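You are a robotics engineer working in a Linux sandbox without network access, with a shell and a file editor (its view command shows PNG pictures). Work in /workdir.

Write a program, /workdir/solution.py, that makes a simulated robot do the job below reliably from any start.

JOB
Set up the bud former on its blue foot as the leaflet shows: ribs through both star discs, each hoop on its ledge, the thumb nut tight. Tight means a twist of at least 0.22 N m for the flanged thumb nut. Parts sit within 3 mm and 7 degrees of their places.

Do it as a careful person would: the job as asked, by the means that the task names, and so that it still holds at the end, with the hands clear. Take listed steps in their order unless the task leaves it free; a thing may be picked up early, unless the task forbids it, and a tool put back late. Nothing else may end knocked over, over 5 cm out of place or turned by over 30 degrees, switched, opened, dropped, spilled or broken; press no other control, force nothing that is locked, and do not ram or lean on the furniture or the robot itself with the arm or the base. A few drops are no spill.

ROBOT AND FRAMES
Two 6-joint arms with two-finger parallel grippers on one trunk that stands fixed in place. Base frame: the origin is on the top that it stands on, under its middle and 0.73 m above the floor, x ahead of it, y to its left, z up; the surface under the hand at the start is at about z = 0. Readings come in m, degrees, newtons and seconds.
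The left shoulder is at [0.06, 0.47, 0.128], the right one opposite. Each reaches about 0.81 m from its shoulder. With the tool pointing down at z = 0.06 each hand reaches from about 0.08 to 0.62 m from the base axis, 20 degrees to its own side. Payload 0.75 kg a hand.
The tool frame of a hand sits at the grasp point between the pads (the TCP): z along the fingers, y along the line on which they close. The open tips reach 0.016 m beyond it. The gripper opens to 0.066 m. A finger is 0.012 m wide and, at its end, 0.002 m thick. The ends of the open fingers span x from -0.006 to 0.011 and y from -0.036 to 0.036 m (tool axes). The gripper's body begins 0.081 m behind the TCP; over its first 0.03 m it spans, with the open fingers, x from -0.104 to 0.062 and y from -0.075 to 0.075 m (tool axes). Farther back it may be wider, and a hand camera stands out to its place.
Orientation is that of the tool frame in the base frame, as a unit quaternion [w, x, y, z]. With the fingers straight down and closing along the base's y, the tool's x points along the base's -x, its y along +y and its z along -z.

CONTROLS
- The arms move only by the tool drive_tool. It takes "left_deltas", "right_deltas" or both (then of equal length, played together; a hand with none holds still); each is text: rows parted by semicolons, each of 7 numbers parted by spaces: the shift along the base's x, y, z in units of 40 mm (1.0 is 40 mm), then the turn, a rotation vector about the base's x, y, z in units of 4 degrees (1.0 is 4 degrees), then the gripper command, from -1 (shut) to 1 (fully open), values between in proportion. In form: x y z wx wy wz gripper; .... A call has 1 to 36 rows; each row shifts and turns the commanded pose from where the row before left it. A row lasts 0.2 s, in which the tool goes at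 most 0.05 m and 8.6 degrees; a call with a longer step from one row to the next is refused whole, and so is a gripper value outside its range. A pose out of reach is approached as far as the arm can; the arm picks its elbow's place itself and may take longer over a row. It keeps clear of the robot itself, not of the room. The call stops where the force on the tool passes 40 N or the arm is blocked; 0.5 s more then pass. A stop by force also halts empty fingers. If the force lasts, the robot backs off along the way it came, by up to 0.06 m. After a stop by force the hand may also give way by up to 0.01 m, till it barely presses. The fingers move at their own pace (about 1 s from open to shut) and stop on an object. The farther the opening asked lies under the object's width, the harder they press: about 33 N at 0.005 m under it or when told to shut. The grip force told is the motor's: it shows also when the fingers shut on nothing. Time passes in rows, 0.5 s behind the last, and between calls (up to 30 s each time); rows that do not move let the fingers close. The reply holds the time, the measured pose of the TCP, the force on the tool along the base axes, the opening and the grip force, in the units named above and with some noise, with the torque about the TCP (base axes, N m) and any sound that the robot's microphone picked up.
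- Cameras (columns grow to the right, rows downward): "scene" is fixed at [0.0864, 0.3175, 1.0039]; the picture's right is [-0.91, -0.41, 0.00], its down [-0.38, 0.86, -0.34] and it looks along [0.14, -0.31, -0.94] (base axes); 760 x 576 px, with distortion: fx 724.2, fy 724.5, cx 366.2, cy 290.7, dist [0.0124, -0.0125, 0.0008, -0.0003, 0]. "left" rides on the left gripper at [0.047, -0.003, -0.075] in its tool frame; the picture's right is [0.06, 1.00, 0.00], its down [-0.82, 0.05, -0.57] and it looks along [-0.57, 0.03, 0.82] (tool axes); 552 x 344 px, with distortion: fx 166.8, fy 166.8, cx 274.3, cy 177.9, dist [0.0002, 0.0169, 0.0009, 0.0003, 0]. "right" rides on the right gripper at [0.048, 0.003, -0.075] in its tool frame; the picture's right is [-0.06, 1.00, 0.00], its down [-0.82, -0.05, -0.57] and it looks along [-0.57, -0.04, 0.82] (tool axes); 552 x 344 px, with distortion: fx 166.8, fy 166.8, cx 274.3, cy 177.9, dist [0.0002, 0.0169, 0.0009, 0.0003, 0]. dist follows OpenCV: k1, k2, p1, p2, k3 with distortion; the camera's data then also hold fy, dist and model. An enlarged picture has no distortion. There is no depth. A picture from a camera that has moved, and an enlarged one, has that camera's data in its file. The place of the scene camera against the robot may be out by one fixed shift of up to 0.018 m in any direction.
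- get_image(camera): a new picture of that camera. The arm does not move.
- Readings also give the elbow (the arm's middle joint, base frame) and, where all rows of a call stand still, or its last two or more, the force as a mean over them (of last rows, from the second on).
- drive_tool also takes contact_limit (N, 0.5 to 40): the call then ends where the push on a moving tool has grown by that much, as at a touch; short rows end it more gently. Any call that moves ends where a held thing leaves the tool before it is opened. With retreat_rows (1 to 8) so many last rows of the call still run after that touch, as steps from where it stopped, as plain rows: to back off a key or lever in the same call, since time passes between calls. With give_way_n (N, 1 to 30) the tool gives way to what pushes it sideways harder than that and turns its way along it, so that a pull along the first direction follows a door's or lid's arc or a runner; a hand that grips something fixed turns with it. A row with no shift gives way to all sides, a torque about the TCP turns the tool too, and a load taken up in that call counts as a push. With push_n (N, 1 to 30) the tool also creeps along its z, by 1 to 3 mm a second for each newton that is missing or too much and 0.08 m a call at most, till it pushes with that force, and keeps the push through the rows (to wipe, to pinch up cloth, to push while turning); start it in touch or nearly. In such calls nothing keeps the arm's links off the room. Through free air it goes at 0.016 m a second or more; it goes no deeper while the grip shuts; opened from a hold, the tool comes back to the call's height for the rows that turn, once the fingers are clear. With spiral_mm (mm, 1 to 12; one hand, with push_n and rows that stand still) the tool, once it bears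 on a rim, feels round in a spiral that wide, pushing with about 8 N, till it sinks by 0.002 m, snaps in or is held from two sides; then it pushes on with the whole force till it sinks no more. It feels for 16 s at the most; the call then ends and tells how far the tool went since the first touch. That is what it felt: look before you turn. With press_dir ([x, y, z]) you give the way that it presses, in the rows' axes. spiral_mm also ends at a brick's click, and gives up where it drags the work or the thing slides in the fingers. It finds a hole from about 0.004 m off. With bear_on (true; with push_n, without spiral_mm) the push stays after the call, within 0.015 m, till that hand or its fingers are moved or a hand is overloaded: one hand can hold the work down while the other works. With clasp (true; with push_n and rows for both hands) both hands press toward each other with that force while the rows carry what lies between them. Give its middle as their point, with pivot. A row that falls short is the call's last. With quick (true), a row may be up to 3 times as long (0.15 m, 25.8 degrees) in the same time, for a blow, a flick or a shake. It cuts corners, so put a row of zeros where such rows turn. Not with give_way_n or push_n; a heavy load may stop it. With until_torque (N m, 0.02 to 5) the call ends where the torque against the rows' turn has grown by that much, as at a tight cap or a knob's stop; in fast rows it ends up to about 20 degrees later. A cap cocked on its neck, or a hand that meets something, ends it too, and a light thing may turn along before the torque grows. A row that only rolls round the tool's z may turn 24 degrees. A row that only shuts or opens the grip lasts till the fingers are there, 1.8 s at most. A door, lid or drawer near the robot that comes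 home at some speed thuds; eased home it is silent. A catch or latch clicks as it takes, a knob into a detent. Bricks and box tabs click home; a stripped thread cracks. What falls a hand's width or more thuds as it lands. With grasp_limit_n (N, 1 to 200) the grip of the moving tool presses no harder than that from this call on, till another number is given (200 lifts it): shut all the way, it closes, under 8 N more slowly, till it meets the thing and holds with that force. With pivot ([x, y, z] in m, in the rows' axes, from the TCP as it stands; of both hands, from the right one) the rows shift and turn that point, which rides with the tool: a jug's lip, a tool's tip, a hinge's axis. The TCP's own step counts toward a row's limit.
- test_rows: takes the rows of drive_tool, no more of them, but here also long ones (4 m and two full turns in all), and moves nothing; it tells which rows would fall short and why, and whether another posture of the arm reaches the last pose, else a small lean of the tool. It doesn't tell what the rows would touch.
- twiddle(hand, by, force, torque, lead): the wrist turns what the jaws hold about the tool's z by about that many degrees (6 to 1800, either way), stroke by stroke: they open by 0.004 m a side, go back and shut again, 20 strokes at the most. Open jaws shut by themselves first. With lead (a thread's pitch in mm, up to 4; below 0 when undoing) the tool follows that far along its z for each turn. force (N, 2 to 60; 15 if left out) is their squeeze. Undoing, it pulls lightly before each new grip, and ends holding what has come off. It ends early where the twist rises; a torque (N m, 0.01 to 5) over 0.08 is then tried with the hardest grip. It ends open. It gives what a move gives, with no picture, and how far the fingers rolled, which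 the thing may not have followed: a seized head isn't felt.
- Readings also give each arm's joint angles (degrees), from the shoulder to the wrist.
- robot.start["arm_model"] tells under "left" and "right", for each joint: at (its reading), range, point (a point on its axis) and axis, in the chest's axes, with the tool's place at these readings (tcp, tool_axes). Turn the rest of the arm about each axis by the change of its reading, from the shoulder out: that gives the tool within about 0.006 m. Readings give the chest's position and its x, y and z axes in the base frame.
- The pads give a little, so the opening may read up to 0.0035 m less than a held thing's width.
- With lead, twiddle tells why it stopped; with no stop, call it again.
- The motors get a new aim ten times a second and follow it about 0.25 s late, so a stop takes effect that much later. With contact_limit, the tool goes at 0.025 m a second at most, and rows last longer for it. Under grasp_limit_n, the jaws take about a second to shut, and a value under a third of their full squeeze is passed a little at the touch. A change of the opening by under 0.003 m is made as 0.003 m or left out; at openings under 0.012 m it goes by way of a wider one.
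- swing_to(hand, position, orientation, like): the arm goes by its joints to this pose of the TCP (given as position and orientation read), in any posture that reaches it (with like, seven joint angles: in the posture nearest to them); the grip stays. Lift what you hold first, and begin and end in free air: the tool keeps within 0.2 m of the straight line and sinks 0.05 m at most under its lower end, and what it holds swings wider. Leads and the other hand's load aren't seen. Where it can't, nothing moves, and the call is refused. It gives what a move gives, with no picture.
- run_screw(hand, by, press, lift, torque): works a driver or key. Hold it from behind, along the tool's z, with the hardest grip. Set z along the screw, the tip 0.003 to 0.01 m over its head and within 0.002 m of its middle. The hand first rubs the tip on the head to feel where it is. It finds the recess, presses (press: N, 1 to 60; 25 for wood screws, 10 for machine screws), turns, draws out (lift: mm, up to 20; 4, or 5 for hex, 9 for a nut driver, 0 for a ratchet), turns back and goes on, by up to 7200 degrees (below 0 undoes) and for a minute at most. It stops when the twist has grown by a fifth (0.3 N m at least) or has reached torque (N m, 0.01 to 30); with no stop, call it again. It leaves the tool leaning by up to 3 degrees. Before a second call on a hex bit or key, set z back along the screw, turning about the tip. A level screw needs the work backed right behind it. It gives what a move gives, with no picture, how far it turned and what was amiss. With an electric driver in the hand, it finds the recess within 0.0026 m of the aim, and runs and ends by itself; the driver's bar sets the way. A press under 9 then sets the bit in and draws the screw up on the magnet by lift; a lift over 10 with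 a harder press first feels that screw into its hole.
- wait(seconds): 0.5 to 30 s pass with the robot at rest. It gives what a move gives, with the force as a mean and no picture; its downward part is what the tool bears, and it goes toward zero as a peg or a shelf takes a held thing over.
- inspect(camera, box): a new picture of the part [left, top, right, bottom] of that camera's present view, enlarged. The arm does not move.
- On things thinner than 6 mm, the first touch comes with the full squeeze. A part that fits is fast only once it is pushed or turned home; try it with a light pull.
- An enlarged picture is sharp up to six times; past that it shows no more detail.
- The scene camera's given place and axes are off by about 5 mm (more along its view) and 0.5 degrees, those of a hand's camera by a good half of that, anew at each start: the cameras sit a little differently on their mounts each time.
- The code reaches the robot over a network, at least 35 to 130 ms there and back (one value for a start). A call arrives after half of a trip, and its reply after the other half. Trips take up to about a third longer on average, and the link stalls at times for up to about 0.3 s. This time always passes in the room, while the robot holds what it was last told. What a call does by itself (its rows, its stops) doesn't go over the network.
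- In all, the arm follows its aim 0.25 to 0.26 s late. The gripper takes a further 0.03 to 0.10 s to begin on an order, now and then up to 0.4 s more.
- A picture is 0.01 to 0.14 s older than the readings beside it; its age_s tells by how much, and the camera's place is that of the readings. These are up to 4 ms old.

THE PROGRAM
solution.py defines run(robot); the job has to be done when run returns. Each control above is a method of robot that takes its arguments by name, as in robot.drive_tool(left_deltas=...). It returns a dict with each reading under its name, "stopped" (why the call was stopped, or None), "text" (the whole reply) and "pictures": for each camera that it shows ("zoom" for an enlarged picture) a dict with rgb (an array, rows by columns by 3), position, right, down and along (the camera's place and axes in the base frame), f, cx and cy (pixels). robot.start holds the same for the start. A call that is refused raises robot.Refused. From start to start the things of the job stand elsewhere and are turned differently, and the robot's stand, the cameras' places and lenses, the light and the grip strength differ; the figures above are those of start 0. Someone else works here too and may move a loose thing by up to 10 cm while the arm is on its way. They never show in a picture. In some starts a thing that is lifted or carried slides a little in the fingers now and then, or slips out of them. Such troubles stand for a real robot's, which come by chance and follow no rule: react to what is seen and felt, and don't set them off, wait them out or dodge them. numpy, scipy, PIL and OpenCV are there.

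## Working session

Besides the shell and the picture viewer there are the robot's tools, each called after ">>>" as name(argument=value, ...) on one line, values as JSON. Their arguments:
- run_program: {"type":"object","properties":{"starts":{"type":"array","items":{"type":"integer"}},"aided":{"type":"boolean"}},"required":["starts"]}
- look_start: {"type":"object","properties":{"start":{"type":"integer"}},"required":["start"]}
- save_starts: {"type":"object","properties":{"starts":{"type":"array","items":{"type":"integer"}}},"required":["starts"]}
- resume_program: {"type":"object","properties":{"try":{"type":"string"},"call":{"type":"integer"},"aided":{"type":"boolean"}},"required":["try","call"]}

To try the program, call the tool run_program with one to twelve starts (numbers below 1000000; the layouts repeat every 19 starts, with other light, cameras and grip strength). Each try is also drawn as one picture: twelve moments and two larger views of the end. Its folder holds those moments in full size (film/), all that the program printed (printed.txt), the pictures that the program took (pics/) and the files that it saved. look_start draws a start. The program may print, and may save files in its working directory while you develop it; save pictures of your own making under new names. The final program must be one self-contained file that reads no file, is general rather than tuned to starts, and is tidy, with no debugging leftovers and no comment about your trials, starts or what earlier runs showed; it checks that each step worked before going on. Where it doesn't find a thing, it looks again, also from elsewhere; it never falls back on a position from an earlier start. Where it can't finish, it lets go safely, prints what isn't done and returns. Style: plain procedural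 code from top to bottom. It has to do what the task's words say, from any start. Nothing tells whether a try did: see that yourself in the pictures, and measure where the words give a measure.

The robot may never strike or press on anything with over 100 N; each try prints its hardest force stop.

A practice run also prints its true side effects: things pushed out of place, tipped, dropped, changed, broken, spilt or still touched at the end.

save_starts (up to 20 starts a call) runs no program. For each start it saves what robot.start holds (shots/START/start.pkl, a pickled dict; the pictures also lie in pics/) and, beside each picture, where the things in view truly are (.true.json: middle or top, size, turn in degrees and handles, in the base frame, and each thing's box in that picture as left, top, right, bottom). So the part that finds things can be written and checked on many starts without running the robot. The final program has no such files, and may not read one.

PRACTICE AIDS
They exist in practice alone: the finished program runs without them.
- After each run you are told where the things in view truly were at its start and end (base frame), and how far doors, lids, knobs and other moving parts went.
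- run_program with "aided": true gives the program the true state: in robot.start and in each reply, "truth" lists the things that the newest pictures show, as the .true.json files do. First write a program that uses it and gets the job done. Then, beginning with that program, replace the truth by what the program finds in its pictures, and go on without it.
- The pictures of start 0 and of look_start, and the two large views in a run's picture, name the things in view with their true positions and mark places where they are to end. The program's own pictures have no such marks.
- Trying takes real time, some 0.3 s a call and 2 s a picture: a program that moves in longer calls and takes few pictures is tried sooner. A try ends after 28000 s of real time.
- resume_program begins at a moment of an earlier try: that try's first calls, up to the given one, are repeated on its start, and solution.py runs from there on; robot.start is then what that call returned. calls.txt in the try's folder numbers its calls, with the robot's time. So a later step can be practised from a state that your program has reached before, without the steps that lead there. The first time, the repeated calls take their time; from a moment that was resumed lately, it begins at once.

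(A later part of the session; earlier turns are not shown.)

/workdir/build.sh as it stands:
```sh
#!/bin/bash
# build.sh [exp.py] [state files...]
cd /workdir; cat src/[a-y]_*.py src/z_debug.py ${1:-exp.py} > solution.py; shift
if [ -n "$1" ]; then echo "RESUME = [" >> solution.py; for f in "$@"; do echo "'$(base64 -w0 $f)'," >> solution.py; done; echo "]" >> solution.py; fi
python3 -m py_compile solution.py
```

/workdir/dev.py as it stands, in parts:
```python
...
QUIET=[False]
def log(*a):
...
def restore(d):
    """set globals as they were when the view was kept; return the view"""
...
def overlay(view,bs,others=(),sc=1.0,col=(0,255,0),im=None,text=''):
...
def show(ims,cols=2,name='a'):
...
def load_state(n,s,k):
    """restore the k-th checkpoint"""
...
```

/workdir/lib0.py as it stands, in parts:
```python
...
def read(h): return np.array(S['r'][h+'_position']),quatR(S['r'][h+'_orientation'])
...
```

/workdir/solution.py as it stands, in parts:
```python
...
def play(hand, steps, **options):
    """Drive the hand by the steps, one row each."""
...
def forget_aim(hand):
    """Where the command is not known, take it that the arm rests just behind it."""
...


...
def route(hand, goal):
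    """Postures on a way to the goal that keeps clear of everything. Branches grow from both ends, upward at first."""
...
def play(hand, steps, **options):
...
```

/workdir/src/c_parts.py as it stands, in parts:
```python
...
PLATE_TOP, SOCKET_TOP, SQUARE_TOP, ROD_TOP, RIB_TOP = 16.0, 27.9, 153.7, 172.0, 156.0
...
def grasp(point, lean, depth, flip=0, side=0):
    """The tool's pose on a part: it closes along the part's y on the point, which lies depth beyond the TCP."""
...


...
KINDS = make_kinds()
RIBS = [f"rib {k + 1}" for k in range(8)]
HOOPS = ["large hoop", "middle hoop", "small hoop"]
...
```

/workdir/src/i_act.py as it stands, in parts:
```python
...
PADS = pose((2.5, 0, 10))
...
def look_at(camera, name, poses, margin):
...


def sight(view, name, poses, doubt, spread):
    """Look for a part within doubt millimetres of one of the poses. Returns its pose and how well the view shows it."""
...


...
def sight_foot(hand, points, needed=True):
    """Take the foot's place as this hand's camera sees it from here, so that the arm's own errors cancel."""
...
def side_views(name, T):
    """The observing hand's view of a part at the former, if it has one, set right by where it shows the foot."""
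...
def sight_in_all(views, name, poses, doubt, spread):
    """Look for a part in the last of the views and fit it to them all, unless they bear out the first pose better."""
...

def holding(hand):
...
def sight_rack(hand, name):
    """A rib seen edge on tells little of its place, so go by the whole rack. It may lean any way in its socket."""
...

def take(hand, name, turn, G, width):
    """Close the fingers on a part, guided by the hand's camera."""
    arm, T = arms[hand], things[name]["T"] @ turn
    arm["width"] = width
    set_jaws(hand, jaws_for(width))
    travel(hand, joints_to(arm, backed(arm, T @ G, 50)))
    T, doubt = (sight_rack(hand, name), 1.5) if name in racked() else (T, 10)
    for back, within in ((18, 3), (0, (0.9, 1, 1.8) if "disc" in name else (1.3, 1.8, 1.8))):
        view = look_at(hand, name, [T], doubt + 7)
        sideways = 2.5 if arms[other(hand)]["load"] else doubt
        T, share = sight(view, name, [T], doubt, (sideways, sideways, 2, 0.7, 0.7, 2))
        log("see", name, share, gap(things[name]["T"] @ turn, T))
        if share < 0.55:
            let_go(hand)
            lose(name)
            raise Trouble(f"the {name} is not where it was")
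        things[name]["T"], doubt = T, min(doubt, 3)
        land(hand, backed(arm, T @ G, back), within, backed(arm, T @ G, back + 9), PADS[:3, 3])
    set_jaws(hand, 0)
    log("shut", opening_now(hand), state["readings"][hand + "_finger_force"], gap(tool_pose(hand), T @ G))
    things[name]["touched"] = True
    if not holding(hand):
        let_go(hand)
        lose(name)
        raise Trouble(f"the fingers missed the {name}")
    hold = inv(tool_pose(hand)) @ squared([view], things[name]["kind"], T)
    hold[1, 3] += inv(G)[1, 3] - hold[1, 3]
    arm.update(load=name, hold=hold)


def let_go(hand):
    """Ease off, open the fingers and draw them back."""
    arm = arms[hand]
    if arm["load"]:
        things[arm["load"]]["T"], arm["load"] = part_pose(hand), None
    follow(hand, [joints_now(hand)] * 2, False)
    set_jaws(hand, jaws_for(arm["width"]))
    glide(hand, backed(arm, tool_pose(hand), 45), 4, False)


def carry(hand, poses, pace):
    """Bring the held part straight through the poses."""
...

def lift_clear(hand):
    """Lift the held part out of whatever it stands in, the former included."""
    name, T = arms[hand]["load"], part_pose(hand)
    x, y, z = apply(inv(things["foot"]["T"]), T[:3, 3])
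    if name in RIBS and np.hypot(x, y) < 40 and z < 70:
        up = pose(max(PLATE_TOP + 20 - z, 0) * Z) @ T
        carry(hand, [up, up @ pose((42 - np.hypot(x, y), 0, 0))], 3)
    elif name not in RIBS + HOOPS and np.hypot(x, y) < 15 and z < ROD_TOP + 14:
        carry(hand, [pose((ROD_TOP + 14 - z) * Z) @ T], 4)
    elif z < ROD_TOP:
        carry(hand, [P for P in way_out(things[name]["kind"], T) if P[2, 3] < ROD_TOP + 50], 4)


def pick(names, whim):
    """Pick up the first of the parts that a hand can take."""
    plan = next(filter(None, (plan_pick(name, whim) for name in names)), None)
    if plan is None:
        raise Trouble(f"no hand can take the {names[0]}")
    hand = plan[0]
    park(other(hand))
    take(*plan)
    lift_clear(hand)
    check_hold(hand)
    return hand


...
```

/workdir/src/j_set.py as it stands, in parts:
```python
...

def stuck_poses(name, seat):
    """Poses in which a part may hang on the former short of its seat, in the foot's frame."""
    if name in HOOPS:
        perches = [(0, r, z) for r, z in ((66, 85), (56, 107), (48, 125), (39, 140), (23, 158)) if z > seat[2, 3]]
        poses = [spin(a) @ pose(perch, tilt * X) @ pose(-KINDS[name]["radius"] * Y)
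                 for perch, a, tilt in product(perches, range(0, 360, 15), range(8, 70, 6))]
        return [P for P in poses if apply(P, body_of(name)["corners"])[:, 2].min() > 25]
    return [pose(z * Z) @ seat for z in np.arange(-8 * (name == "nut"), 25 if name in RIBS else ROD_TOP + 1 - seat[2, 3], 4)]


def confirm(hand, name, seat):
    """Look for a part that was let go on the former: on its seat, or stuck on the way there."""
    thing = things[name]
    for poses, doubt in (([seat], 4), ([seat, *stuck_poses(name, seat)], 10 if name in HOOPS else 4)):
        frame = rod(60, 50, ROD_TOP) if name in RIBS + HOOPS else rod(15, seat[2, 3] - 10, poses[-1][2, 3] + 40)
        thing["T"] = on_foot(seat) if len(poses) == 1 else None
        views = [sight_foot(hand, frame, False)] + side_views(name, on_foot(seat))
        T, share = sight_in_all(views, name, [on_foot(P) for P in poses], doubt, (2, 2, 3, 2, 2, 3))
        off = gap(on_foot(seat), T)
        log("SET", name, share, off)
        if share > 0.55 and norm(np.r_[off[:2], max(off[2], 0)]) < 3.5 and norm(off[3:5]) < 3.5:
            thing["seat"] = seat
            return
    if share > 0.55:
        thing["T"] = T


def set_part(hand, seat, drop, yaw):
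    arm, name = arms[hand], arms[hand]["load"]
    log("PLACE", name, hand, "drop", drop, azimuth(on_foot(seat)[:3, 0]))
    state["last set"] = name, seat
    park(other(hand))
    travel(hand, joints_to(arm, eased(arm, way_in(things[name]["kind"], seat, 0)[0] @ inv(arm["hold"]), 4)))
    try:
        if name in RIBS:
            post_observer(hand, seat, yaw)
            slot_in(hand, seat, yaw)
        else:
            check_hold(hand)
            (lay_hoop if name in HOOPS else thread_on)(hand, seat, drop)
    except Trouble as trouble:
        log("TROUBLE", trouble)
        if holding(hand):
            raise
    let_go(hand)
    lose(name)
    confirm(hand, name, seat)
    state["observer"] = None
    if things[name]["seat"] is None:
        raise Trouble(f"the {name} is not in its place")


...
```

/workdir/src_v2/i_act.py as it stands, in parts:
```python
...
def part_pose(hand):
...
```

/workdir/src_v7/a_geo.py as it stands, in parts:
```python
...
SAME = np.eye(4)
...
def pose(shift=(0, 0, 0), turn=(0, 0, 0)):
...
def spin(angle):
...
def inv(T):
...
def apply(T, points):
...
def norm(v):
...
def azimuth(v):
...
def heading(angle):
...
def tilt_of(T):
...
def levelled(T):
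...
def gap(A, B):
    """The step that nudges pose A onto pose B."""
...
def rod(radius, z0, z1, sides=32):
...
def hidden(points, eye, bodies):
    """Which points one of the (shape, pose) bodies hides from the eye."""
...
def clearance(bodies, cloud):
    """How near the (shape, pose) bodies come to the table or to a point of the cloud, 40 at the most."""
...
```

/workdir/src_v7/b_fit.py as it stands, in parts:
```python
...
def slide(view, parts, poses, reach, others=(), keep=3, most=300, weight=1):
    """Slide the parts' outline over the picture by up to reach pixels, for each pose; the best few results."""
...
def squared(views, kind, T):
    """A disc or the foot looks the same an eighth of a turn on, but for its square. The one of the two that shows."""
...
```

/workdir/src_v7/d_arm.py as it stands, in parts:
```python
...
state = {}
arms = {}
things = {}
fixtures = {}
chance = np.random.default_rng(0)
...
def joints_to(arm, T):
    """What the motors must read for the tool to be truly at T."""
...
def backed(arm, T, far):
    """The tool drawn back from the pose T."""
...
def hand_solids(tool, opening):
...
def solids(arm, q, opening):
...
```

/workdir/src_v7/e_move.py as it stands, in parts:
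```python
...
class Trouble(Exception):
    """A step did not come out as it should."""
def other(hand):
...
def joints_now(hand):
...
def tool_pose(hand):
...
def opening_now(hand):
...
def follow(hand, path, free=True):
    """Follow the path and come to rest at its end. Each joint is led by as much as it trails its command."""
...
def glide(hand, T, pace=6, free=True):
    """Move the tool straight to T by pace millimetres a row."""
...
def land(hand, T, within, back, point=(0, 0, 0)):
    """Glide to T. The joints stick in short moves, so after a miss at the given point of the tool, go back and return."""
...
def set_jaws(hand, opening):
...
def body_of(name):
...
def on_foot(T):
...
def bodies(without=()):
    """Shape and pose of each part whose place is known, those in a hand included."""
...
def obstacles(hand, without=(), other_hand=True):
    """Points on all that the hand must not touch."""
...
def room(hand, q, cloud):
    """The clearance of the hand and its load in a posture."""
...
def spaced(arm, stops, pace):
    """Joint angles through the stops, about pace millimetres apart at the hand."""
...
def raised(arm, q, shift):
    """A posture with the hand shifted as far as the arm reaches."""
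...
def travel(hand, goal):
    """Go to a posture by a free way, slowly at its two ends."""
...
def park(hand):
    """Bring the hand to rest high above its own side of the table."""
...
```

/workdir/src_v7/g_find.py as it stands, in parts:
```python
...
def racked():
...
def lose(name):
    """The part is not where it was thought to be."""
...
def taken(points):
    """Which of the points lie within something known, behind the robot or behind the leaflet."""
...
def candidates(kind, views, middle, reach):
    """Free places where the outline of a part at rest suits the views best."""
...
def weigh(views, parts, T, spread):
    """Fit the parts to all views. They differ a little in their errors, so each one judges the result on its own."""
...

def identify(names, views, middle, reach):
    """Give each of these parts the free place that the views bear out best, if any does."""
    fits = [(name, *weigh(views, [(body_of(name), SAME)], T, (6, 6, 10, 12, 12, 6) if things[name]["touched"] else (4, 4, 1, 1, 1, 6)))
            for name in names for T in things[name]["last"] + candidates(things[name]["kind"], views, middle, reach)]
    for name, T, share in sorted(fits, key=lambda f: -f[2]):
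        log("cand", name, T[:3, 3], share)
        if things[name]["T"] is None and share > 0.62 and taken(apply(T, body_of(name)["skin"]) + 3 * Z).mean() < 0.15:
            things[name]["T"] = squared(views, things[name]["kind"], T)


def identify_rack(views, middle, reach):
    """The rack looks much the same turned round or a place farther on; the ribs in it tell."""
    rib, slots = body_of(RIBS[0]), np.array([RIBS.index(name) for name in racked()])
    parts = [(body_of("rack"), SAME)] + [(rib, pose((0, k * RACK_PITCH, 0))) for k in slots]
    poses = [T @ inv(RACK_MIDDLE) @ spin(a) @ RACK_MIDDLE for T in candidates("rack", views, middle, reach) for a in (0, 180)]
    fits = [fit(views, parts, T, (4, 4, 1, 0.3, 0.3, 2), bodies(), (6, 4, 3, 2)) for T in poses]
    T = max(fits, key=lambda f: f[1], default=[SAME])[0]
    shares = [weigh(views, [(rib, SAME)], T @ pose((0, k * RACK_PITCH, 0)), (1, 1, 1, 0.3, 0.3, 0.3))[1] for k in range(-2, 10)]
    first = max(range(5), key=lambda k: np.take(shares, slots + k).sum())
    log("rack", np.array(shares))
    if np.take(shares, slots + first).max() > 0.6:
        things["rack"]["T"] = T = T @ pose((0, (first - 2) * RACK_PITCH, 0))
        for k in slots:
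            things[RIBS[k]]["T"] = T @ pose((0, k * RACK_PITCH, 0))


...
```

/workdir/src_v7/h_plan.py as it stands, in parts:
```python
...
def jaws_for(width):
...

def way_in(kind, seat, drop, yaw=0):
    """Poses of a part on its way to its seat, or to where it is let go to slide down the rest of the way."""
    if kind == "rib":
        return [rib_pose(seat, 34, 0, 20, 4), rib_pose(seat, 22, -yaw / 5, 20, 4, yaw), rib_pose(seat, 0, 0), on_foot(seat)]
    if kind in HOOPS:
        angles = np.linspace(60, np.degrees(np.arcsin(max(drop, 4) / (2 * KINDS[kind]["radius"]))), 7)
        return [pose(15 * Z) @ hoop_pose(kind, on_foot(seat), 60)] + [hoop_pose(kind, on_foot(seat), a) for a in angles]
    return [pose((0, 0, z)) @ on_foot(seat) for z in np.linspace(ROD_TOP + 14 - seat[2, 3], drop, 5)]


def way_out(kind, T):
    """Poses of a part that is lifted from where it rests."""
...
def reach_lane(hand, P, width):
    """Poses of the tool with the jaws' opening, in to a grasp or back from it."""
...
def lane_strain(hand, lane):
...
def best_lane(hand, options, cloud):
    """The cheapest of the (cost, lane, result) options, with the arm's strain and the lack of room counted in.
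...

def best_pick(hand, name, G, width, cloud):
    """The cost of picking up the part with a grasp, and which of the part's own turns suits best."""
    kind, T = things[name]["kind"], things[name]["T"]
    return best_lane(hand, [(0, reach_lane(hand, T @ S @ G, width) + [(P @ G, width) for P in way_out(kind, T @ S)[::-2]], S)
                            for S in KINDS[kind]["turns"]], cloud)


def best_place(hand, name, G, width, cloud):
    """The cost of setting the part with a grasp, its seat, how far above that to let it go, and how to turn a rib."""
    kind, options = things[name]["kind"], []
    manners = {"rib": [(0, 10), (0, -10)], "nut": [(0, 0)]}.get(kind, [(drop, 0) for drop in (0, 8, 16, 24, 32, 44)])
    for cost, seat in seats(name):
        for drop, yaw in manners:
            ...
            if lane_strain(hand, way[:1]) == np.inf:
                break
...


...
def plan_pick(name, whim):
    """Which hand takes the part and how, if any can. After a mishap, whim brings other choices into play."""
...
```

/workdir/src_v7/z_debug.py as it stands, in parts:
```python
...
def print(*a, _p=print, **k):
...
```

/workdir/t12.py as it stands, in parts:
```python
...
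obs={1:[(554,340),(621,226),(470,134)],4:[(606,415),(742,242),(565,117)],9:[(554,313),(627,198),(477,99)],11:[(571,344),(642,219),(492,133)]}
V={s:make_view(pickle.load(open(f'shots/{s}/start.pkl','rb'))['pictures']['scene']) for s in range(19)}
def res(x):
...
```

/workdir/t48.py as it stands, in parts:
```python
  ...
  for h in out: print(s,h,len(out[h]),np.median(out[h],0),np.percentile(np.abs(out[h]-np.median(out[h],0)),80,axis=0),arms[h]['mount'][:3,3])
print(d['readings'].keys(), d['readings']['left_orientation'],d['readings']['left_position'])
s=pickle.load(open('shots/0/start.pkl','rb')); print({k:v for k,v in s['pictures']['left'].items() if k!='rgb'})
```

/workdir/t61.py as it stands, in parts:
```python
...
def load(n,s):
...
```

```bash
cd /workdir && python3 - <<'E'
def sub(f,a,b):
    s=open(f).read(); assert s.count(a)==1,(f,a,s.count(a)); open(f,'w').write(s.replace(a,b))
# hung hoops are looked for in identify
s=open('src/j_set.py').read()
old=s[s.index('def stuck_poses'):s.index('def set_part')]
new='''def confirm(hand, name, seat):
    """Look for a part that was let go on the former: on its seat, or stuck on the way there."""
    thing, top = things[name], 4 if name in HOOPS else 25 if name in RIBS else ROD_TOP + 1 - seat[2, 3]
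    for poses in [seat], [seat] + [pose(z * Z) @ seat for z in np.arange(-8 * (name == "nut"), top, 4)]:
        frame = rod(60, 50, ROD_TOP) if name in RIBS + HOOPS else rod(15, seat[2, 3] - 10, poses[-1][2, 3] + 40)
        thing["T"] = on_foot(seat) if len(poses) == 1 else None
        views = [sight_foot(hand, frame, False)] + side_views(name, on_foot(seat))
        T, share = sight_in_all(views, name, [on_foot(P) for P in poses], 4, (2, 2, 3, 2, 2, 3))
        off = gap(on_foot(seat), T)
        log("SET", name, share, off)
        if share > 0.55 and norm(np.r_[off[:2], max(off[2], 0)]) < 3.5 and norm(off[3:5]) < 3.5:
            thing["seat"] = seat
            return
    if share > 0.55 and name not in HOOPS:
        thing["T"] = T


'''
open('src/j_set.py','w').write(s.replace(old,new))
s=open('src/g_find.py').read()
old=s[s.index('def identify(names'):s.index('def identify_rack')]
new='''def hung_candidates(name, views):
    """Poses that suit the views for a hoop which hangs on the former, with one side on a ledge or on the ribs' tops."""
    perches = product(((0, 66, 85), (0, 56, 107), (0, 48, 125), (0, 39, 140), (0, 23, 158)), range(0, 360, 15), range(2, 70, 6))
    poses = [on_foot(spin(a) @ pose(perch, tilt * X) @ pose(-KINDS[name]["radius"] * Y)) for perch, a, tilt in perches]
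    poses = [T for T in poses if apply(T, body_of(name)["corners"])[:, 2].min() > SOCKET_TOP]
    views = sorted(views, key=lambda view: norm(view["T"][:2, 3] - things["foot"]["T"][:2, 3]))[:3]
    return [T for view in views for T in slide(view, [(body_of(name), SAME)], poses, 8, bodies(), keep=4, most=120)]


def identify(names, views, middle, reach):
    """Give each of these parts the free place that the views bear out best. One that has fallen may lie aslant."""
    fits = []
    for name in names:
        poses = candidates(things[name]["kind"], views, middle, reach)
        fits += [(name, *weigh(views, [(body_of(name), SAME)], T, (4, 4, 1, 1, 1, 6))) for T in poses]
        if things[name]["touched"]:
            for T in poses + things[name]["last"] + (hung_candidates(name, views) if name in HOOPS else []):
                T, share = weigh(views, [(body_of(name), SAME)], T, (6, 6, 10, 12, 12, 6))
                fits += [(name, T, share - 0.05)] if apply(T, body_of(name)["corners"])[:, 2].min() > -5 else []
    for name, T, share in sorted(fits, key=lambda f: -f[2]):
        log("cand", name, T[:3, 3], tilt_of(T), share)
        if things[name]["T"] is None and share > 0.62 and taken(apply(T, body_of(name)["skin"]) + 3 * Z).mean() < 0.15 + 0.3 * (name in HOOPS):
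            things[name]["T"] = squared(views, things[name]["kind"], T)


'''
open('src/g_find.py','w').write(s.replace(old,new))
sub('src/h_plan.py','def way_in(','''def undrooped(kind, T):
    """A hoop that lies aslant is taken as if it were level and had drooped about the place where it is held."""
    if kind not in HOOPS:
        return T
    wire = pose(KINDS[kind]["radius"] * Y)
    return T @ wire @ pose(turn=-azimuth(T[2, 2:0:-1]) * X) @ inv(wire)


def way_in(''')
s=open('src/h_plan.py').read()
old=s[s.index('def best_pick'):s.index('def best_place')]
new='''def best_pick(hand, name, G, width, cloud):
    """The cost of picking up the part with a grasp, and the best of its own turns: in sight, and a hoop by its top."""
    kind, T, options = things[name]["kind"], things[name]["T"], []
    eyes = np.array([(T @ S @ G @ pose(-18 * Z) @ arms[hand]["mount"])[:3, 3] for S in KINDS[kind]["turns"]])
    for S, blind in zip(KINDS[kind]["turns"], hidden(eyes, apply(T, body_of(name)["middle"]), bodies([name]))):
        P = undrooped(kind, T @ S)
        cost = 20 * (norm(T[2, :2]) - (T @ S)[2, 1]) if name in HOOPS else 4 * blind
        options.append((cost, reach_lane(hand, P @ G, width) + [(W @ G, width) for W in way_out(kind, P)[::-2]], S))
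    return best_lane(hand, options, cloud)


'''
open('src/h_plan.py','w').write(s.replace(old,new))
s=open('src/i_act.py').read()
old=s[s.index('def take('):s.index('def let_go')]
new='''def take(hand, name, turn, G, width):
    """Close the fingers on a part, guided by the hand's camera. For a thin part on the table, their tips touch that."""
    arm, kind, T = arms[hand], things[name]["kind"], things[name]["T"] @ turn
    arm["width"] = width
    set_jaws(hand, jaws_for(width))
    travel(hand, joints_to(arm, backed(arm, undrooped(kind, T) @ G, 50)))
    T, doubt = (sight_rack(hand, name), 1.5) if name in racked() else (T, 10)
    for back, within in ((18, 3), (0, (0.9, 1, 1.8) if "disc" in name else (1.3, 1.8, 1.8))):
        view = look_at(hand, name, [T], doubt + 7)
        sideways = 2.5 if arms[other(hand)]["load"] else doubt
        fallen = things[name]["touched"] and not arms[other(hand)]["load"]
        poses = [pose(z * Z) @ T for z in ((0, -3, 3, -6, 6) if fallen and back else (0,))]
        T, share = sight(view, name, poses, doubt, (sideways, sideways, 2, 0.7 + fallen, 0.7 + fallen, 2))
        log("see", name, share, gap(things[name]["T"] @ turn, T))
        if share < 0.55:
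            let_go(hand)
            lose(name)
            raise Trouble(f"the {name} is not where it was")
        things[name]["T"], doubt, goal = T, min(doubt, 3), undrooped(kind, T) @ G
        above = min(apply(P, body["corners"])[:, 2].min() for body, P in hand_solids(goal, width))
        goal = pose(max(1.5 - above, 0) * Z) @ goal
        land(hand, backed(arm, goal, back), within, backed(arm, goal, back + 9), PADS[:3, 3])
    if above < 3:
        glide(hand, pose(-(max(above, 1.5) + 2) * Z) @ goal, 1, False)
    set_jaws(hand, 0)
    log("shut", opening_now(hand), state["readings"][hand + "_finger_force"], gap(tool_pose(hand), undrooped(kind, T) @ G), above)
    things[name]["touched"] = True
    if not holding(hand):
        let_go(hand)
        lose(name)
        raise Trouble(f"the fingers missed the {name}")
    hold = inv(tool_pose(hand)) @ undrooped(kind, squared([view], kind, T))
    hold[1, 3] = inv(G)[1, 3]
    arm.update(load=name, hold=hold)


'''
s=s.replace(old,new)
old=s[s.index('def lift_clear'):s.index('def pick(')]
new='''def lift_clear(hand):
    """Lift the held part out of whatever it stands in, the former included, and on till it has room."""
    name, T = arms[hand]["load"], part_pose(hand)
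    x, y, z = apply(inv(things["foot"]["T"]), T[:3, 3])
    if name in RIBS and np.hypot(x, y) < 40 and z < 70:
        up = pose(max(PLATE_TOP + 20 - z, 0) * Z) @ T
        carry(hand, [up, up @ pose((42 - np.hypot(x, y), 0, 0))], 3)
    elif name not in RIBS + HOOPS and np.hypot(x, y) < 15 and z < ROD_TOP + 14:
        carry(hand, [pose((ROD_TOP + 14 - z) * Z) @ T], 4)
    elif z < ROD_TOP:
        carry(hand, [P for P in way_out(things[name]["kind"], T) if P[2, 3] < ROD_TOP + 50], 4)
    for _ in range(5):
        q = joints_now(hand)
        if room(hand, q, obstacles(hand)) < 0:
            follow(hand, spaced(arms[hand], [q, raised(arms[hand], q, 25 * Z)], 4), False)


'''
s=s.replace(old,new)
open('src/i_act.py','w').write(s)
E
cat > t73.py <<'E'
from dev import *
ims=[]
for r,s,ids,tr,n in ((30,152,(270,271,272),(326,-14,98),'large hoop'),(30,154,(256,257,258),(330,-5,106),'large hoop'),(30,168,None,0,'narrow disc'),(30,161,None,0,'large hoop'),(30,153,None,0,'wide disc')):
    load_state(r,s,0); V=views(r,s)
    if ids is None: ids=[i for i in range(30,len(V)) if V[i]['tag']=='survey'][:3]
    vs=[restore(V[i]) for i in ids]; things[n]['T']=None; t0=time.time()
    QUIET[0]=True
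    identify([n],vs,things[n]['last'][0][:3,3]*(1,1,0),160)
    T=things[n]['T']; print(s,n,ids,None if T is None else (T[:3,3],tilt_of(T)),tr,time.time()-t0); QUIET[0]=False
    if T is None: continue
    t0=time.time(); p=plan_pick(n,1); print(time.time()-t0)
    if p:
        hand,_,turn,G,w=p; P=undrooped(things[n]['kind'],T@turn); print('tool',(P@G)[:3,3],(P@G)[:3,2],'tilt',tilt_of(P))
        ims.append(overlay(vs[0],[(body_of(n),T)]+hand_solids(P@G,jaws_for(w))[:2],bodies([n])+vs[0]['fingers'],sc=.85,text='%d'%s))
show(ims,3)
E
python3 t73.py
```

```text
152 large hoop (270, 271, 272) (array([330.69, -14.87,  94.66]), np.float64(37.16096230170331)) (326, -14, 98) 18.055946111679077
PLAN large hoop 6.82 ('right', 4, 36, array([ 4.36, 73.09,  5.53]))
8.338661909103394
tool [340.27 -75.49 139.06] [ 0.02  0.53 -0.85] tilt 14.994302022216232
154 large hoop (256, 257, 258) (array([330.66,  -9.82,  95.6 ]), np.float64(48.34514890091046)) (330, -5, 106) 16.847235679626465
PLAN large hoop 10.14 ('left', 4, 24, array([-2.5 , 72.55,  6.85]))
10.587938070297241
tool [262.97  -9.44 129.64] [ 0.59 -0.39 -0.7 ] tilt 39.55442171726336
168 narrow disc [61, 62, 63] (array([430.92,  17.73,  15.7 ]), np.float64(26.800472732277132)) 0 2.1988155841827393
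PLAN narrow disc inf None
11.517153978347778
161 large hoop [241, 242, 243] (array([ 216.21, -220.88,   29.83]), np.float64(0.02413408435342301)) 0 4.4171223640441895
PLAN large hoop 2.14 ('right', 4, 24, array([-2.5 , 72.55,  6.85]))
7.92369818687439
tool [ 226.18 -148.97   36.67] [-0.07 -0.4  -0.91] tilt 0.0203622080812136
153 wide disc [45, 46, 47] (array([370.25,  77.41,   7.86]), np.float64(10.036378691577772)) 0 2.496614456176758
PLAN wide disc 8.42 ('left', np.float64(54.39370088025665), 50, array([ -0.  , -42.73,  14.11]))
0.9843387603759766
tool [380.9  117.77  24.67] [-0.25 -0.69 -0.69] tilt 10.036378691577772
```

View /workdir/v/a.png

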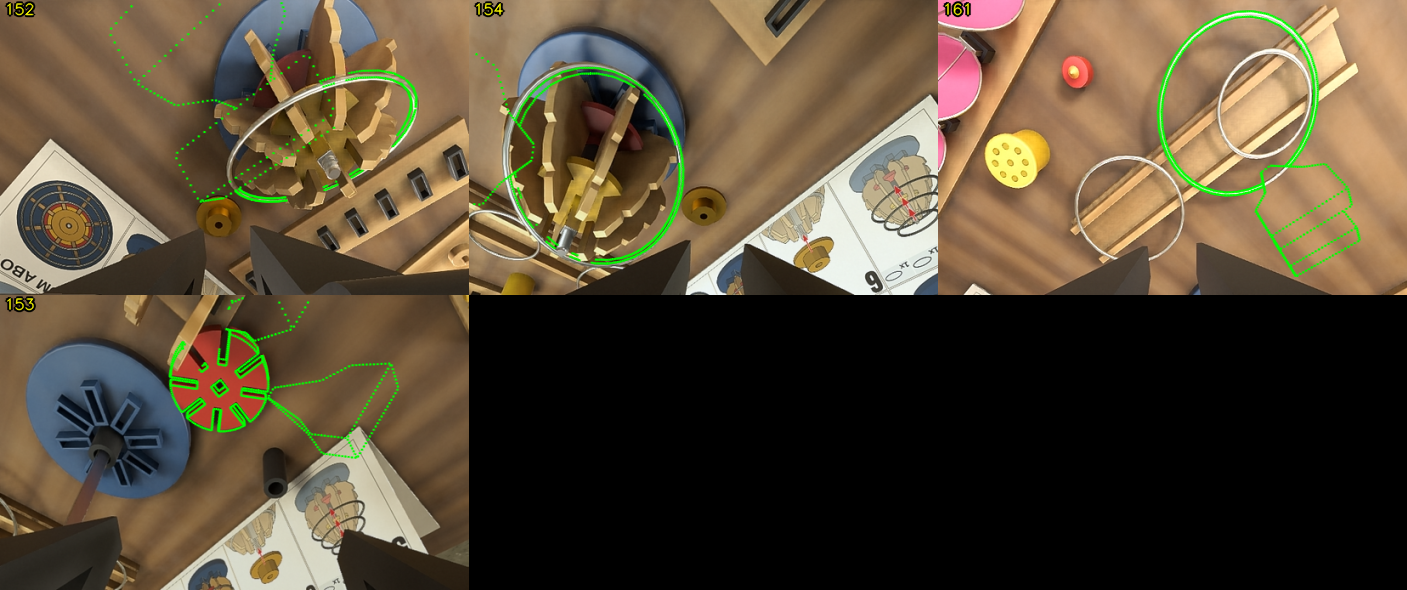

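```bash
cd /workdir && cat > t74.py <<'E'
from dev import *
r,s,n=30,168,'narrow disc'
load_state(r,s,0); V=views(r,s); ids=[61,62,63]
vs=[restore(V[i]) for i in ids]; things[n]['T']=None
QUIET[0]=True
identify([n],vs,things[n]['last'][0][:3,3]*(1,1,0),160)
T=things[n]['T']; print(T, things['foot']['T'][:3,3])
pickle.dump((things,arms,fixtures,state),open('/tmp/s168.pkl','wb'))
for hand in arms:
    cloud=obstacles(hand,[n],False); res=[]
    for c,w,G in KINDS[n]['grasps']:
        for S in KINDS[n]['turns']:
            lane=reach_lane(hand,T@S@G,w); st=lane_strain(hand,lane)
            if st<np.inf: res.append((min(clearance(solids(arms[hand],joints_to(arms[hand],P),g),cloud) for P,g in lane),st,w,round(180-tilt_of(G)),(T@S@G)[:3,3]))
    print(hand,len(res)); [print(x) for x in sorted(res,key=lambda x:-x[0])[:4]]
show([overlay(v,[(body_of(n),T)],bodies([n])+v['fingers'],sc=.85) for v in vs],3)
E
python3 t74.py
```

```text
[[  0.25  -0.92   0.31 430.92]
 [  0.88   0.35   0.33  17.73]
 [ -0.41   0.19   0.89  15.7 ]
 [  0.     0.     0.     1.  ]] [371.89 -32.42   0.63]
left 397
(np.float64(-1.4140304651433055), np.float64(12.901374106923923), np.float64(41.61235893242431), 0, array([428.45,  -3.9 ,  44.09]))
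(np.float64(-2.8348547940440643), np.float64(0.25301517446428357), np.float64(41.61235893242431), 30, array([405.5 ,   9.48,  46.23]))
(np.float64(-3.055074242015081), np.float64(0.2585410191104424), np.float64(41.61235893242431), 30, array([407.84,   9.78,  40.83]))
(np.float64(-3.1703220826308263), np.float64(12.484916499878869), np.float64(41.61235893242431), 0, array([427.19,  -5.65,  41.24]))
right 61
(np.float64(-4.220527113917598), np.float64(33.904683656842366), np.float64(41.61235893242431), 30, array([408.77,  10.76,  43.51]))
(np.float64(-4.263406499037038), np.float64(19.634492763996647), np.float64(58.04930054324241), 40, array([437.99,   4.35,  35.43]))
(np.float64(-4.504297545064905), np.float64(0.9600189185815391), np.float64(58.04930054324241), 50, array([438.56,   5.93,  37.09]))
(np.float64(-4.549427173857566), np.float64(16.252354342819192), np.float64(41.61235893242431), 30, array([405.5 ,   9.48,  46.23]))
```

View /workdir/v/a.png

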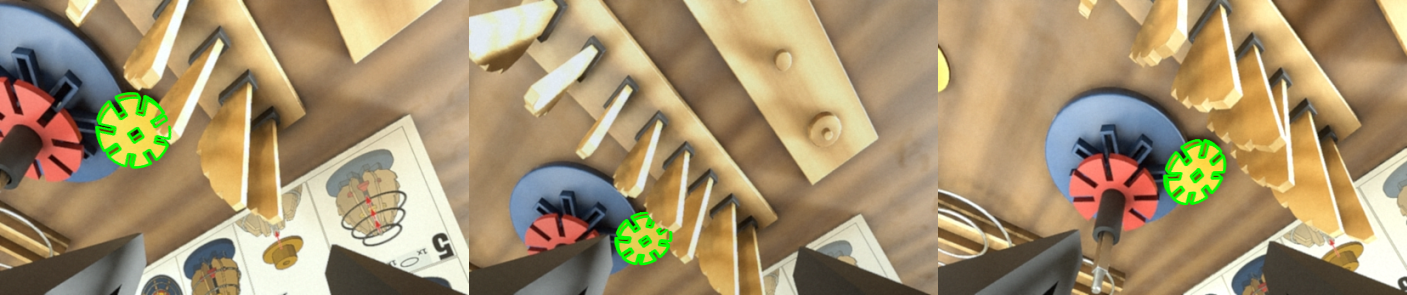

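```bash
cd /workdir && python3 - <<'E'
def sub(f,a,b):
    s=open(f).read(); assert s.count(a)==1,(f,a,s.count(a)); open(f,'w').write(s.replace(a,b))
open('src/h_plan.py','a').write('''

def plan_drag(hand, name):
    """The cost of drawing a part toward more room with the shut fingertips on its middle, and the tool's way."""
    body, T, cloud, options = body_of(name), things[name]["T"], obstacles(hand, [name], False), []
    spot, skin = apply(T, body["middle"]), apply(T, body["skin"])
    spot[2] = skin[norm(skin[:, :2] - spot[:2]) < 12, 2].max(initial=max(skin[:, 2].min(), 0) + 2)
    for way, far in product(map(heading, range(0, 360, 20)), (35, 70)):
        if clearance([(body, pose(k * far * way + 4 * Z) @ T) for k in (0.5, 1)], cloud) > -1:
            cost = max(130 - norm(cloud - spot - far * way).min(), 0) / 8 + chance.uniform(0, 1)
            stroke = (far + KINDS[things[name]["kind"]].get("radius", 0)) * way
            for a, lean, twist in product(range(0, 360, 45), (10, 25, 40), range(0, 360, 60)):
                A, half, B = [pose(spot + k * stroke) @ spin(a) @ grasp((0, 0, 0), lean, 16, twist) for k in (0, 0.5, 1)]
                options.append((cost + lean / 30, [(half, 0), *reach_lane(hand, A, -6), *reach_lane(hand, B, -6)], (hand, A, B)))
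    return best_lane(hand, options, cloud)
''')
sub('src/i_act.py','''def pick(names, whim):
    """Pick up the first of the parts that a hand can take."""
    plan = next(filter(None, (plan_pick(name, whim) for name in names)), None)
    if plan is None:
        raise''','''def drag(name, hand, start, end):
    """Press the shut fingertips lightly on a part and draw it along."""
    log("DRAG", name, hand, start[:3, 3], end[:3, 3])
    arms[hand]["width"], things[name]["touched"] = -6, True
    park(other(hand))
    set_jaws(hand, 0)
    travel(hand, joints_to(arms[hand], backed(arms[hand], start, 50)))
    for T in start, pose(-6 * Z) @ start, pose(-6 * Z) @ end, pose(4 * Z) @ end:
        glide(hand, T, 3, False)
    let_go(hand)
    lose(name)


def pick(names, whim):
    """Pick up the first of the parts that a hand can take. One that has fallen into a tight spot is drawn out first."""
    plan = next(filter(None, (plan_pick(name, whim) for name in names)), None)
    if plan is None:
        ways = [plan_drag(hand, names[0]) for hand in arms if things[names[0]]["last"] and names[0] not in racked()]
        if ways and min(ways, key=cheapness)[1]:
            drag(names[0], *min(ways, key=cheapness)[1])
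        raise''')
E
cat > t75.py <<'E'
from dev import *
a,b,c,d=pickle.load(open('/tmp/s168.pkl','rb')); things.update(a); arms.update(b); fixtures.update(c); state.update(d)
n='narrow disc'
for k in range(3):
    ws=[]
    for hand in arms:
        t0=time.time(); c,w=plan_drag(hand,n); print(hand,c,w and (w[1][:3,3],w[2][:3,3],w[1][:3,2]),time.time()-t0); ws.append((c,w))
    w=min(ws,key=cheapness)[1]
    if not w: break
    T=things[n]['T']; things[n]['T']=levelled(pose(w[2][:3,3]-w[1][:3,3])@T); print(things[n]['T'][:3,3])
    if plan_pick(n,2): break
E
python3 t75.py
```

```text
left inf None 2.6017589569091797
right inf None 2.389317512512207
```

```bash
cd /workdir && cat > t76.py <<'E'
from dev import *
a,b,c,d=pickle.load(open('/tmp/s168.pkl','rb')); things.update(a); arms.update(b); fixtures.update(c); state.update(d)
name='narrow disc'
for hand in arms:
    body, T, cloud, options = body_of(name), things[name]["T"], obstacles(hand, [name], False), []
    spot, skin = apply(T, body["middle"]), apply(T, body["skin"])
    spot[2] = skin[norm(skin[:, :2] - spot[:2]) < 12, 2].max(initial=max(skin[:, 2].min(), 0) + 2)
    print(spot,[(a,round(clearance([(body, pose(k * 35 * heading(a) + 4 * Z) @ T) for k in (0.5, 1)], cloud),1)) for a in range(0,360,20)])
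    res=[]
    for a, lean, twist in product(range(0, 360, 15), (0,10, 25, 40,55), range(0, 360, 30)):
        A=pose(spot) @ spin(a) @ grasp((0, 0, 0), lean, 16, twist); lane=reach_lane(hand,A,-6); st=lane_strain(hand,lane)
        if st<np.inf: res.append((round(min(clearance(solids(arms[hand],joints_to(arms[hand],P),g),cloud) for P,g in lane),1),round(st,1),a,lean,twist))
    print(hand,len(res),sorted(res)[::-1][:12])
print({n:t['T'][:3,3] for n,t in things.items() if t['T'] is not None}, fixtures['leaflet'][1][:3,3])
E
python3 t76.py | sed 's/np.float64//g'
```

```text
[432.16  19.04  28.57] [(0, (4.8)), (20, (4.8)), (40, (4.8)), (60, (1.3)), (80, (-2.7)), (100, (-2.9)), (120, (0.9)), (140, (3.3)), (160, (-2.0)), (180, (-3.4)), (200, (-2.7)), (220, (-3.5)), (240, (-2.6)), (260, (-2.2)), (280, (-3.5)), (300, (0.7)), (320, (4.8)), (340, (4.8))]
left 790 [((8.3), (9.0), 330, 0, 60), ((8.3), (9.0), 300, 0, 30), ((8.3), (9.0), 270, 0, 0), ((8.3), (9.0), 240, 0, 330), ((8.3), (9.0), 210, 0, 300), ((8.3), (9.0), 180, 0, 270), ((8.3), (9.0), 150, 0, 240), ((8.3), (9.0), 120, 0, 210), ((8.3), (9.0), 90, 0, 180), ((8.3), (9.0), 60, 0, 150), ((8.3), (9.0), 30, 0, 120), ((8.3), (9.0), 0, 0, 90)]
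[432.16  19.04  28.57] [(0, (4.8)), (20, (4.8)), (40, (4.8)), (60, (1.3)), (80, (-2.7)), (100, (-2.9)), (120, (0.9)), (140, (3.3)), (160, (-2.0)), (180, (-3.4)), (200, (-2.7)), (220, (-3.5)), (240, (-2.6)), (260, (-2.2)), (280, (-3.5)), (300, (0.7)), (320, (4.8)), (340, (4.8))]
right 381 [((10.4), (1.2), 120, 40, 120), ((9.7), (1.0), 120, 55, 120), ((9.3), (1.0), 120, 55, 90), ((9.2), (4.3), 120, 25, 150), ((9.2), (1.2), 120, 40, 90), ((8.7), (1.0), 120, 55, 30), ((8.4), (0.9), 120, 55, 0), ((8.3), (1.0), 120, 40, 180), ((8.0), (1.1), 120, 40, 30), ((7.9), (1.1), 120, 40, 150), ((7.3), (1.1), 120, 40, 0), ((7.1), (1.0), 120, 40, 210)]
{'short sleeve': array([371.87, -32.45,  16.63]), 'long sleeve': array([371.82, -32.55,  60.63]), 'wide disc': array([371.83, -32.53,  52.63]), 'narrow disc': array([430.92,  17.73,  15.7 ]), 'large hoop': array([ 259.81, -231.86,   29.89]), 'middle hoop': array([ 417.98, -218.36,   29.98]), 'small hoop': array([ 259.79, -231.86,   29.55]), 'nut': array([186.72, -62.91,   1.4 ]), 'foot': array([371.89, -32.42,   0.63]), 'rack': array([246.21, 148.74,  12.58]), 'rib 1': array([246.21, 148.74,  12.58]), 'rib 2': array([282.21, 149.12,  12.59]), 'rib 3': array([318.21, 149.51,  12.61]), 'rib 4': array([354.2 , 149.9 ,  12.62]), 'rib 5': array([390.2 , 150.29,  12.64]), 'rib 6': array([426.2 , 150.67,  12.65]), 'rib 7': array([462.2 , 151.06,  12.67]), 'rib 8': array([498.2 , 151.45,  12.69])} [579.77   7.22   1.08]
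```

```bash
cd /workdir && python3 - <<'E'
s=open('src/h_plan.py').read()
old=s[s.index('    for way, far in product(map(heading, range(0, 360, 20))'):]
new='''    starts = [pose(spot) @ spin(a) @ grasp((0, 0, 0), chance.uniform(0, 55), 16, b) for a, b in chance.uniform(0, 360, (900, 2))]
    starts = [A for A in starts if best_lane(hand, [(0, reach_lane(hand, A, -6), True)], cloud)[1]][:40]
    for way, far in product(map(heading, range(0, 360, 15)), (30, 60, 90)):
        if clearance([(body, pose(d * way + 4 * Z) @ T) for d in range(15, far + 1, 15)], cloud) > -1:
            cost = max(130 - norm(cloud - spot - far * way).min(), 0) / 8 + chance.uniform(0, 1)
            for A in starts:
                B = pose((far + KINDS[things[name]["kind"]].get("radius", 0)) * way) @ A
                options.append((cost, [(T, 0) for T in np.linspace(A, B, 5)] + reach_lane(hand, B, -6), (hand, A, B)))
    return best_lane(hand, options, cloud)
'''
open('src/h_plan.py','w').write(s.replace(old,new))
E
python3 t75.py
```

```text
left 19.355055012679216 (array([431.31,  17.16,  44.64]), array([460.29,  24.92,  44.64]), array([ 0.06, -0.04, -1.  ])) 1.7168049812316895
right 11.204054781654996 (array([437.95,   9.43,  40.26]), array([501.59, -54.2 ,  40.26]), array([-0.24,  0.69, -0.69])) 1.5184125900268555
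[494.56 -45.9    0.  ]
PLAN narrow disc 7.0 ('right', np.float64(58.04930054324241), 20, array([  9.11, -22.  ,  17.42]))
```

>>> save_starts(starts=[157,158,160,163,166,167,169,171])

```text
shots/157: start.pkl, pics/000_scene.true.json, pics/000_right.true.json, pics/000_left.true.json
shots/158: start.pkl, pics/000_scene.true.json, pics/000_right.true.json, pics/000_left.true.json
shots/160: start.pkl, pics/000_scene.true.json, pics/000_right.true.json, pics/000_left.true.json
shots/163: start.pkl, pics/000_scene.true.json, pics/000_right.true.json, pics/000_left.true.json
shots/166: start.pkl, pics/000_scene.true.json, pics/000_right.true.json, pics/000_left.true.json
shots/167: start.pkl, pics/000_scene.true.json, pics/000_right.true.json, pics/000_left.true.json
shots/169: start.pkl, pics/000_scene.true.json, pics/000_right.true.json, pics/000_left.true.json
shots/171: start.pkl, pics/000_scene.true.json, pics/000_right.true.json, pics/000_left.true.json
```

```bash
cd /workdir && cat dry.py && ./build.sh && time python3 dry.py runs/030_start170/state_72.pkl 2>&1 | grep "PLAN\|PLACE\|PRINT\|Error\|HANDOVER\|Trace\|File" | cut -c1-150 | tail -50
```

```text
# dry.py statefile : run solution.py's run() on a kinematic mock from a checkpoint, pictures faked
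import sys,os,base64,pickle,zlib,numpy as np
st=os.path.abspath(sys.argv[1]); os.makedirs('/tmp/dry',exist_ok=True); src=open('/workdir/solution.py').read(); os.chdir('/tmp/dry')
for f in os.listdir('.'): os.remove(f)
g={}; exec(compile(src,'solution.py','exec'),g); g['RESUME']=[base64.b64encode(open(st,'rb').read())]
from scipy.spatial.transform import Rotation
class M:
    Refused=RuntimeError
    def __init__(s): s.r=dict(pickle.loads(zlib.decompress(open(st,'rb').read()))['state']['readings']); s.r['stopped']=None; s.r['text']=''; s.start=dict(s.r)
    def drive_tool(s,**k):
        for h in('left','right'):
            for row in k[h+'_deltas'].split(';') if h+'_deltas' in k else ():
                v=np.array(row.split(),float); assert np.linalg.norm(v[:3])*40<=50 and np.linalg.norm(v[3:6])*4<=8.6,row
                s.r[h+'_grip_width']=max((v[6]+1)*0.033,g.get('WIDTH',0)/1000); s.r['clock']+=0.2
            if h+'_deltas' in k:
                a=g['arms'][h]; q=g['joints_for'](a,a['aim']); q=q-g['lag'](q-g['lag'](q,0),0); T=g['links'](a,q)[1]; q=Rotation.from_matrix(T[:3,:3]).as_quat(); s.r[h+'_orientation']=[q[3],*q[:3]]; s.r[h+'_position']=T[:3,3]/1000
        s.r['clock']+=0.6
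        return dict(s.r)
    def twiddle(s,**k): return dict(s.r,text='it stopped as the twist rose')
    def wait(s,**k): return dict(s.r)
    def inspect(s,camera,box):
        T=g['read_pose'](camera)@g['arms'][camera]['mount'] if camera!='scene' else g['state']['lenses']['scene']['T']
        return dict(pictures=dict(zoom=dict(rgb=np.zeros((34,55,3),np.uint8),position=T[:3,3]/1000,right=T[:3,0],down=T[:3,1],along=T[:3,2],f=17,cx=27,cy=17)))
g['match']=lambda view,parts,poses,*a,**k:(poses[0 if sys._getframe(2).f_code.co_name in('tighten',) or sys._getframe(3).f_code.co_name=='confirm' else len(poses)//2],0.9,np.eye(6))
g['fit']=lambda view,parts,T,*a,**k:(T,0.9,np.eye(6))
jf=g['jaws_for']
def jaws_for(w): g['WIDTH']=w; return jf(w)
g['jaws_for']=jaws_for
g['squared']=lambda v,k,T:T
so=g['screw_on']; NN=[0]
def screw_on(h,z):
    so(h,z); NN[0]+=1; return 0.35*(NN[0]>2)
g['screw_on']=screw_on
g['run'](M())
print(os.popen("grep -E 'PLAN|PLACE|HANDOVER|TROUBLE|PRINT|Trouble|Error|line |END' /tmp/dry/log.txt | cut -c1-150").read())
 155.3    2 PLAN short sleeve 1.81 ('left', 24, 60, array([-5.68,  0.  , 31.17]))
 172.9    3 PLACE short sleeve left drop 8 -0.34
 214.7    5 PLAN wide disc 3.53 ('left', np.float64(54.39370088025665), 30, array([ -0.  , -43.39,  10.16]))
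 234.7    5 PLACE wide disc left drop 0 -90.34
 270.7   10 PLAN long sleeve 0.9 ('right', 24, 30, array([-1.83,  0.  , 49.18]))
 298.1   11 PLACE long sleeve right drop 0 89.66
 327.9   12 PLAN narrow disc 1.17 ('left', np.float64(58.04930054324241), 20, array([  7.34, -17.73,  12.63]))
 350.1   12 PLACE narrow disc left drop 0 179.66
 374.1   13 PLAN rib 8 6.08 ('left', 6, 50, array([ 23.48,   0.  , 133.06]))
 390.3   13 PLACE rib 8 left drop 0 -0.34
 431.1   26 PLAN rib 7 15.74 ('left', 6, 20, array([ 22.91,  -0.  , 132.66]))
 454.3   33 HANDOVER rib 7 left [324.86  -1.33 186.11]
 493.7   35 PLACE rib 7 right drop 0 -45.34
 541.9   50 PLAN rib 6 24.13 ('left', 6, 10, array([52.85,  0.  , 91.44]))
 563.1   57 PLACE rib 6 left drop 0 89.66
 607.5   69 PLAN rib 5 23.85 ('left', 6, 20, array([49.39, -0.  , 92.37]))
 628.7   75 PLACE rib 5 left drop 0 134.66
 672.5   87 PLAN rib 4 16.03 ('left', 6, 30, array([56.83, -0.  , 76.18]))
 697.7   87 PLACE rib 4 left drop 0 44.66
 742.5   90 PLAN rib 3 3.91 ('right', 6, 40, array([52.23, -0.  , 91.74]))
 765.7   90 PLACE rib 3 right drop 0 -90.34
 807.5   93 PLAN rib 2 2.31 ('right', 6, 30, array([56.83, -0.  , 76.18]))
 831.3   94 PLACE rib 2 right drop 0 -135.34
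 871.7   96 PLAN rib 1 0.74 ('left', 6, 20, array([60.09,  0.  , 74.66]))
 895.1   96 PLACE rib 1 left drop 0 179.66
 939.7  106 PLAN large hoop 1.79 ('right', 4, 24, array([-2.5 , 72.55,  6.85]))
 978.3  106 PLACE large hoop right drop 0 157.16
1010.1  113 PLAN middle hoop 2.51 ('right', 4, 24, array([ 2.5 , 59.55,  6.85]))
1032.1  113 PLACE middle hoop right drop 0 157.16
1056.5  130 PLAN small hoop 4.15 ('right', 4, 33, array([ 2.5 , 44.58,  6.29]))
1077.7  130 PLACE small hoop right drop 0 112.16
1099.5  131 PLAN nut 5.04 ('left', 29, 30, array([-2.74, -0.73, 22.91]))
1123.1  131 PLACE nut left drop 0 -60.34
1291.1  132 PRINT The bud former is set up and its nut is tight.
real	2m14.069s
user	2m16.358s
sys	0m0.156s
```

```bash
cd /workdir && cp -r src src_v8 && python3 - <<'E'
import pickle
sc={157:{'wide disc':(0.5,'drag'),'large hoop':(0.5,'')},
158:{'narrow disc':(0.8,''),'middle hoop':(0.6,'')},
160:{'rib 3':(0.5,''),'small hoop':(0.5,'')},
163:{'long sleeve':(0.6,''),'large hoop':('lay','')},
166:{'nut':(0.6,''),'small hoop':('lay',''),'large hoop':(0.65,'drag')},
167:{'rib 2':(1.0,''),'middle hoop':(1.0,'')},
169:{'narrow disc':(0.4,'')},
171:{'middle hoop':('lay','')}}
tab=[]
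for s,d in sc.items():
    st=pickle.load(open(f'shots/{s}/start.pkl','rb')); tab.append(([float(x) for x in list(st['left_position'])+list(st['right_position'])],d))
open('exp_drop.py','w').write(open('exp.py').read().replace('> 6 or','> 8 or').replace('2300','2400')+'''

TABLE = %r
DROPS, NOPLAN = {}, set()
_su, _travel, _carry, _plan_pick = start_up, travel, carry, plan_pick
import sys


def start_up(robot):
    here = np.r_[robot.start["left_position"], robot.start["right_position"]]
    DROPS.update(min(TABLE, key=lambda t: norm(here - t[0]))[1])
    _su(robot)
    log("DROPS", DROPS)


def slip(hand):
    name = arms[hand]["load"]
    if DROPS.pop(name)[1]:
        NOPLAN.add(name)
    log("FORCED", name, part_pose(hand)[:3, 3])
    set_jaws(hand, min(arms[hand]["width"] + 25, 66))
    play(hand, [np.zeros(6)] * 3)
    set_jaws(hand, 0)
    forget_aim(hand)
    raise Trouble("forced drop")


def travel(hand, goal):
    name = arms[hand]["load"]
    if name in DROPS and DROPS[name][0] != "lay" and sys._getframe(1).f_code.co_name == "set_part":
        path = spaced(arms[hand], route(hand, goal), 15)
        follow(hand, path[:max(2, int(len(path) * DROPS[name][0]))])
        slip(hand)
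    _travel(hand, goal)


def carry(hand, poses, pace):
    _carry(hand, poses, pace)
    name = arms[hand]["load"]
    if name in DROPS and DROPS[name][0] == "lay" and sys._getframe(1).f_code.co_name == "lay_hoop":
        slip(hand)


def plan_pick(name, whim):
    if name in NOPLAN:
        NOPLAN.remove(name)
        return None
    return _plan_pick(name, whim)


def tighten():
    pass
''' % tab)
E
./build.sh exp_drop.py && tail -70 solution.py | head -20 | cut -c1-300
```

```text
        log("BIG MISS", joints_now(hand) - path[-1], state["readings"]["text"][:300].replace("\n", " | "))
    with open("moves.pkl", "ab") as f:
        pickle.dump(dict(hand=hand, path=np.array(path), before=before, after=joints_now(hand), true=joints_for(arm, arm["true"]), free=free, load=arm["load"],
                         clock=state["readings"]["clock"], force=state["readings"][hand + "_contact_force"], torque=state["readings"][hand + "_torque"]), f)


_log, TROUBLES = log, [0]


def log(*a):
    _log(*a)
    if a[0] == "PRINT" and "Mishap" in a[1]:
        TROUBLES[0] += 1
        keep("mishap", picture("scene", [things["foot"]["T"][:3, 3] + 80 * Z], 250))
    if a[0] == "PLACE" and "hoop" in a[1]:
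        keep("lifted", picture("scene", [things[a[1]]["T"][:3, 3]], 160))
    if a[0] in ("PLAN", "HANDOVER", "TROUBLE", "refoot") and (TROUBLES[0] > 8 or state["readings"]["clock"] > 2400):
        raise RuntimeError("limit")
```

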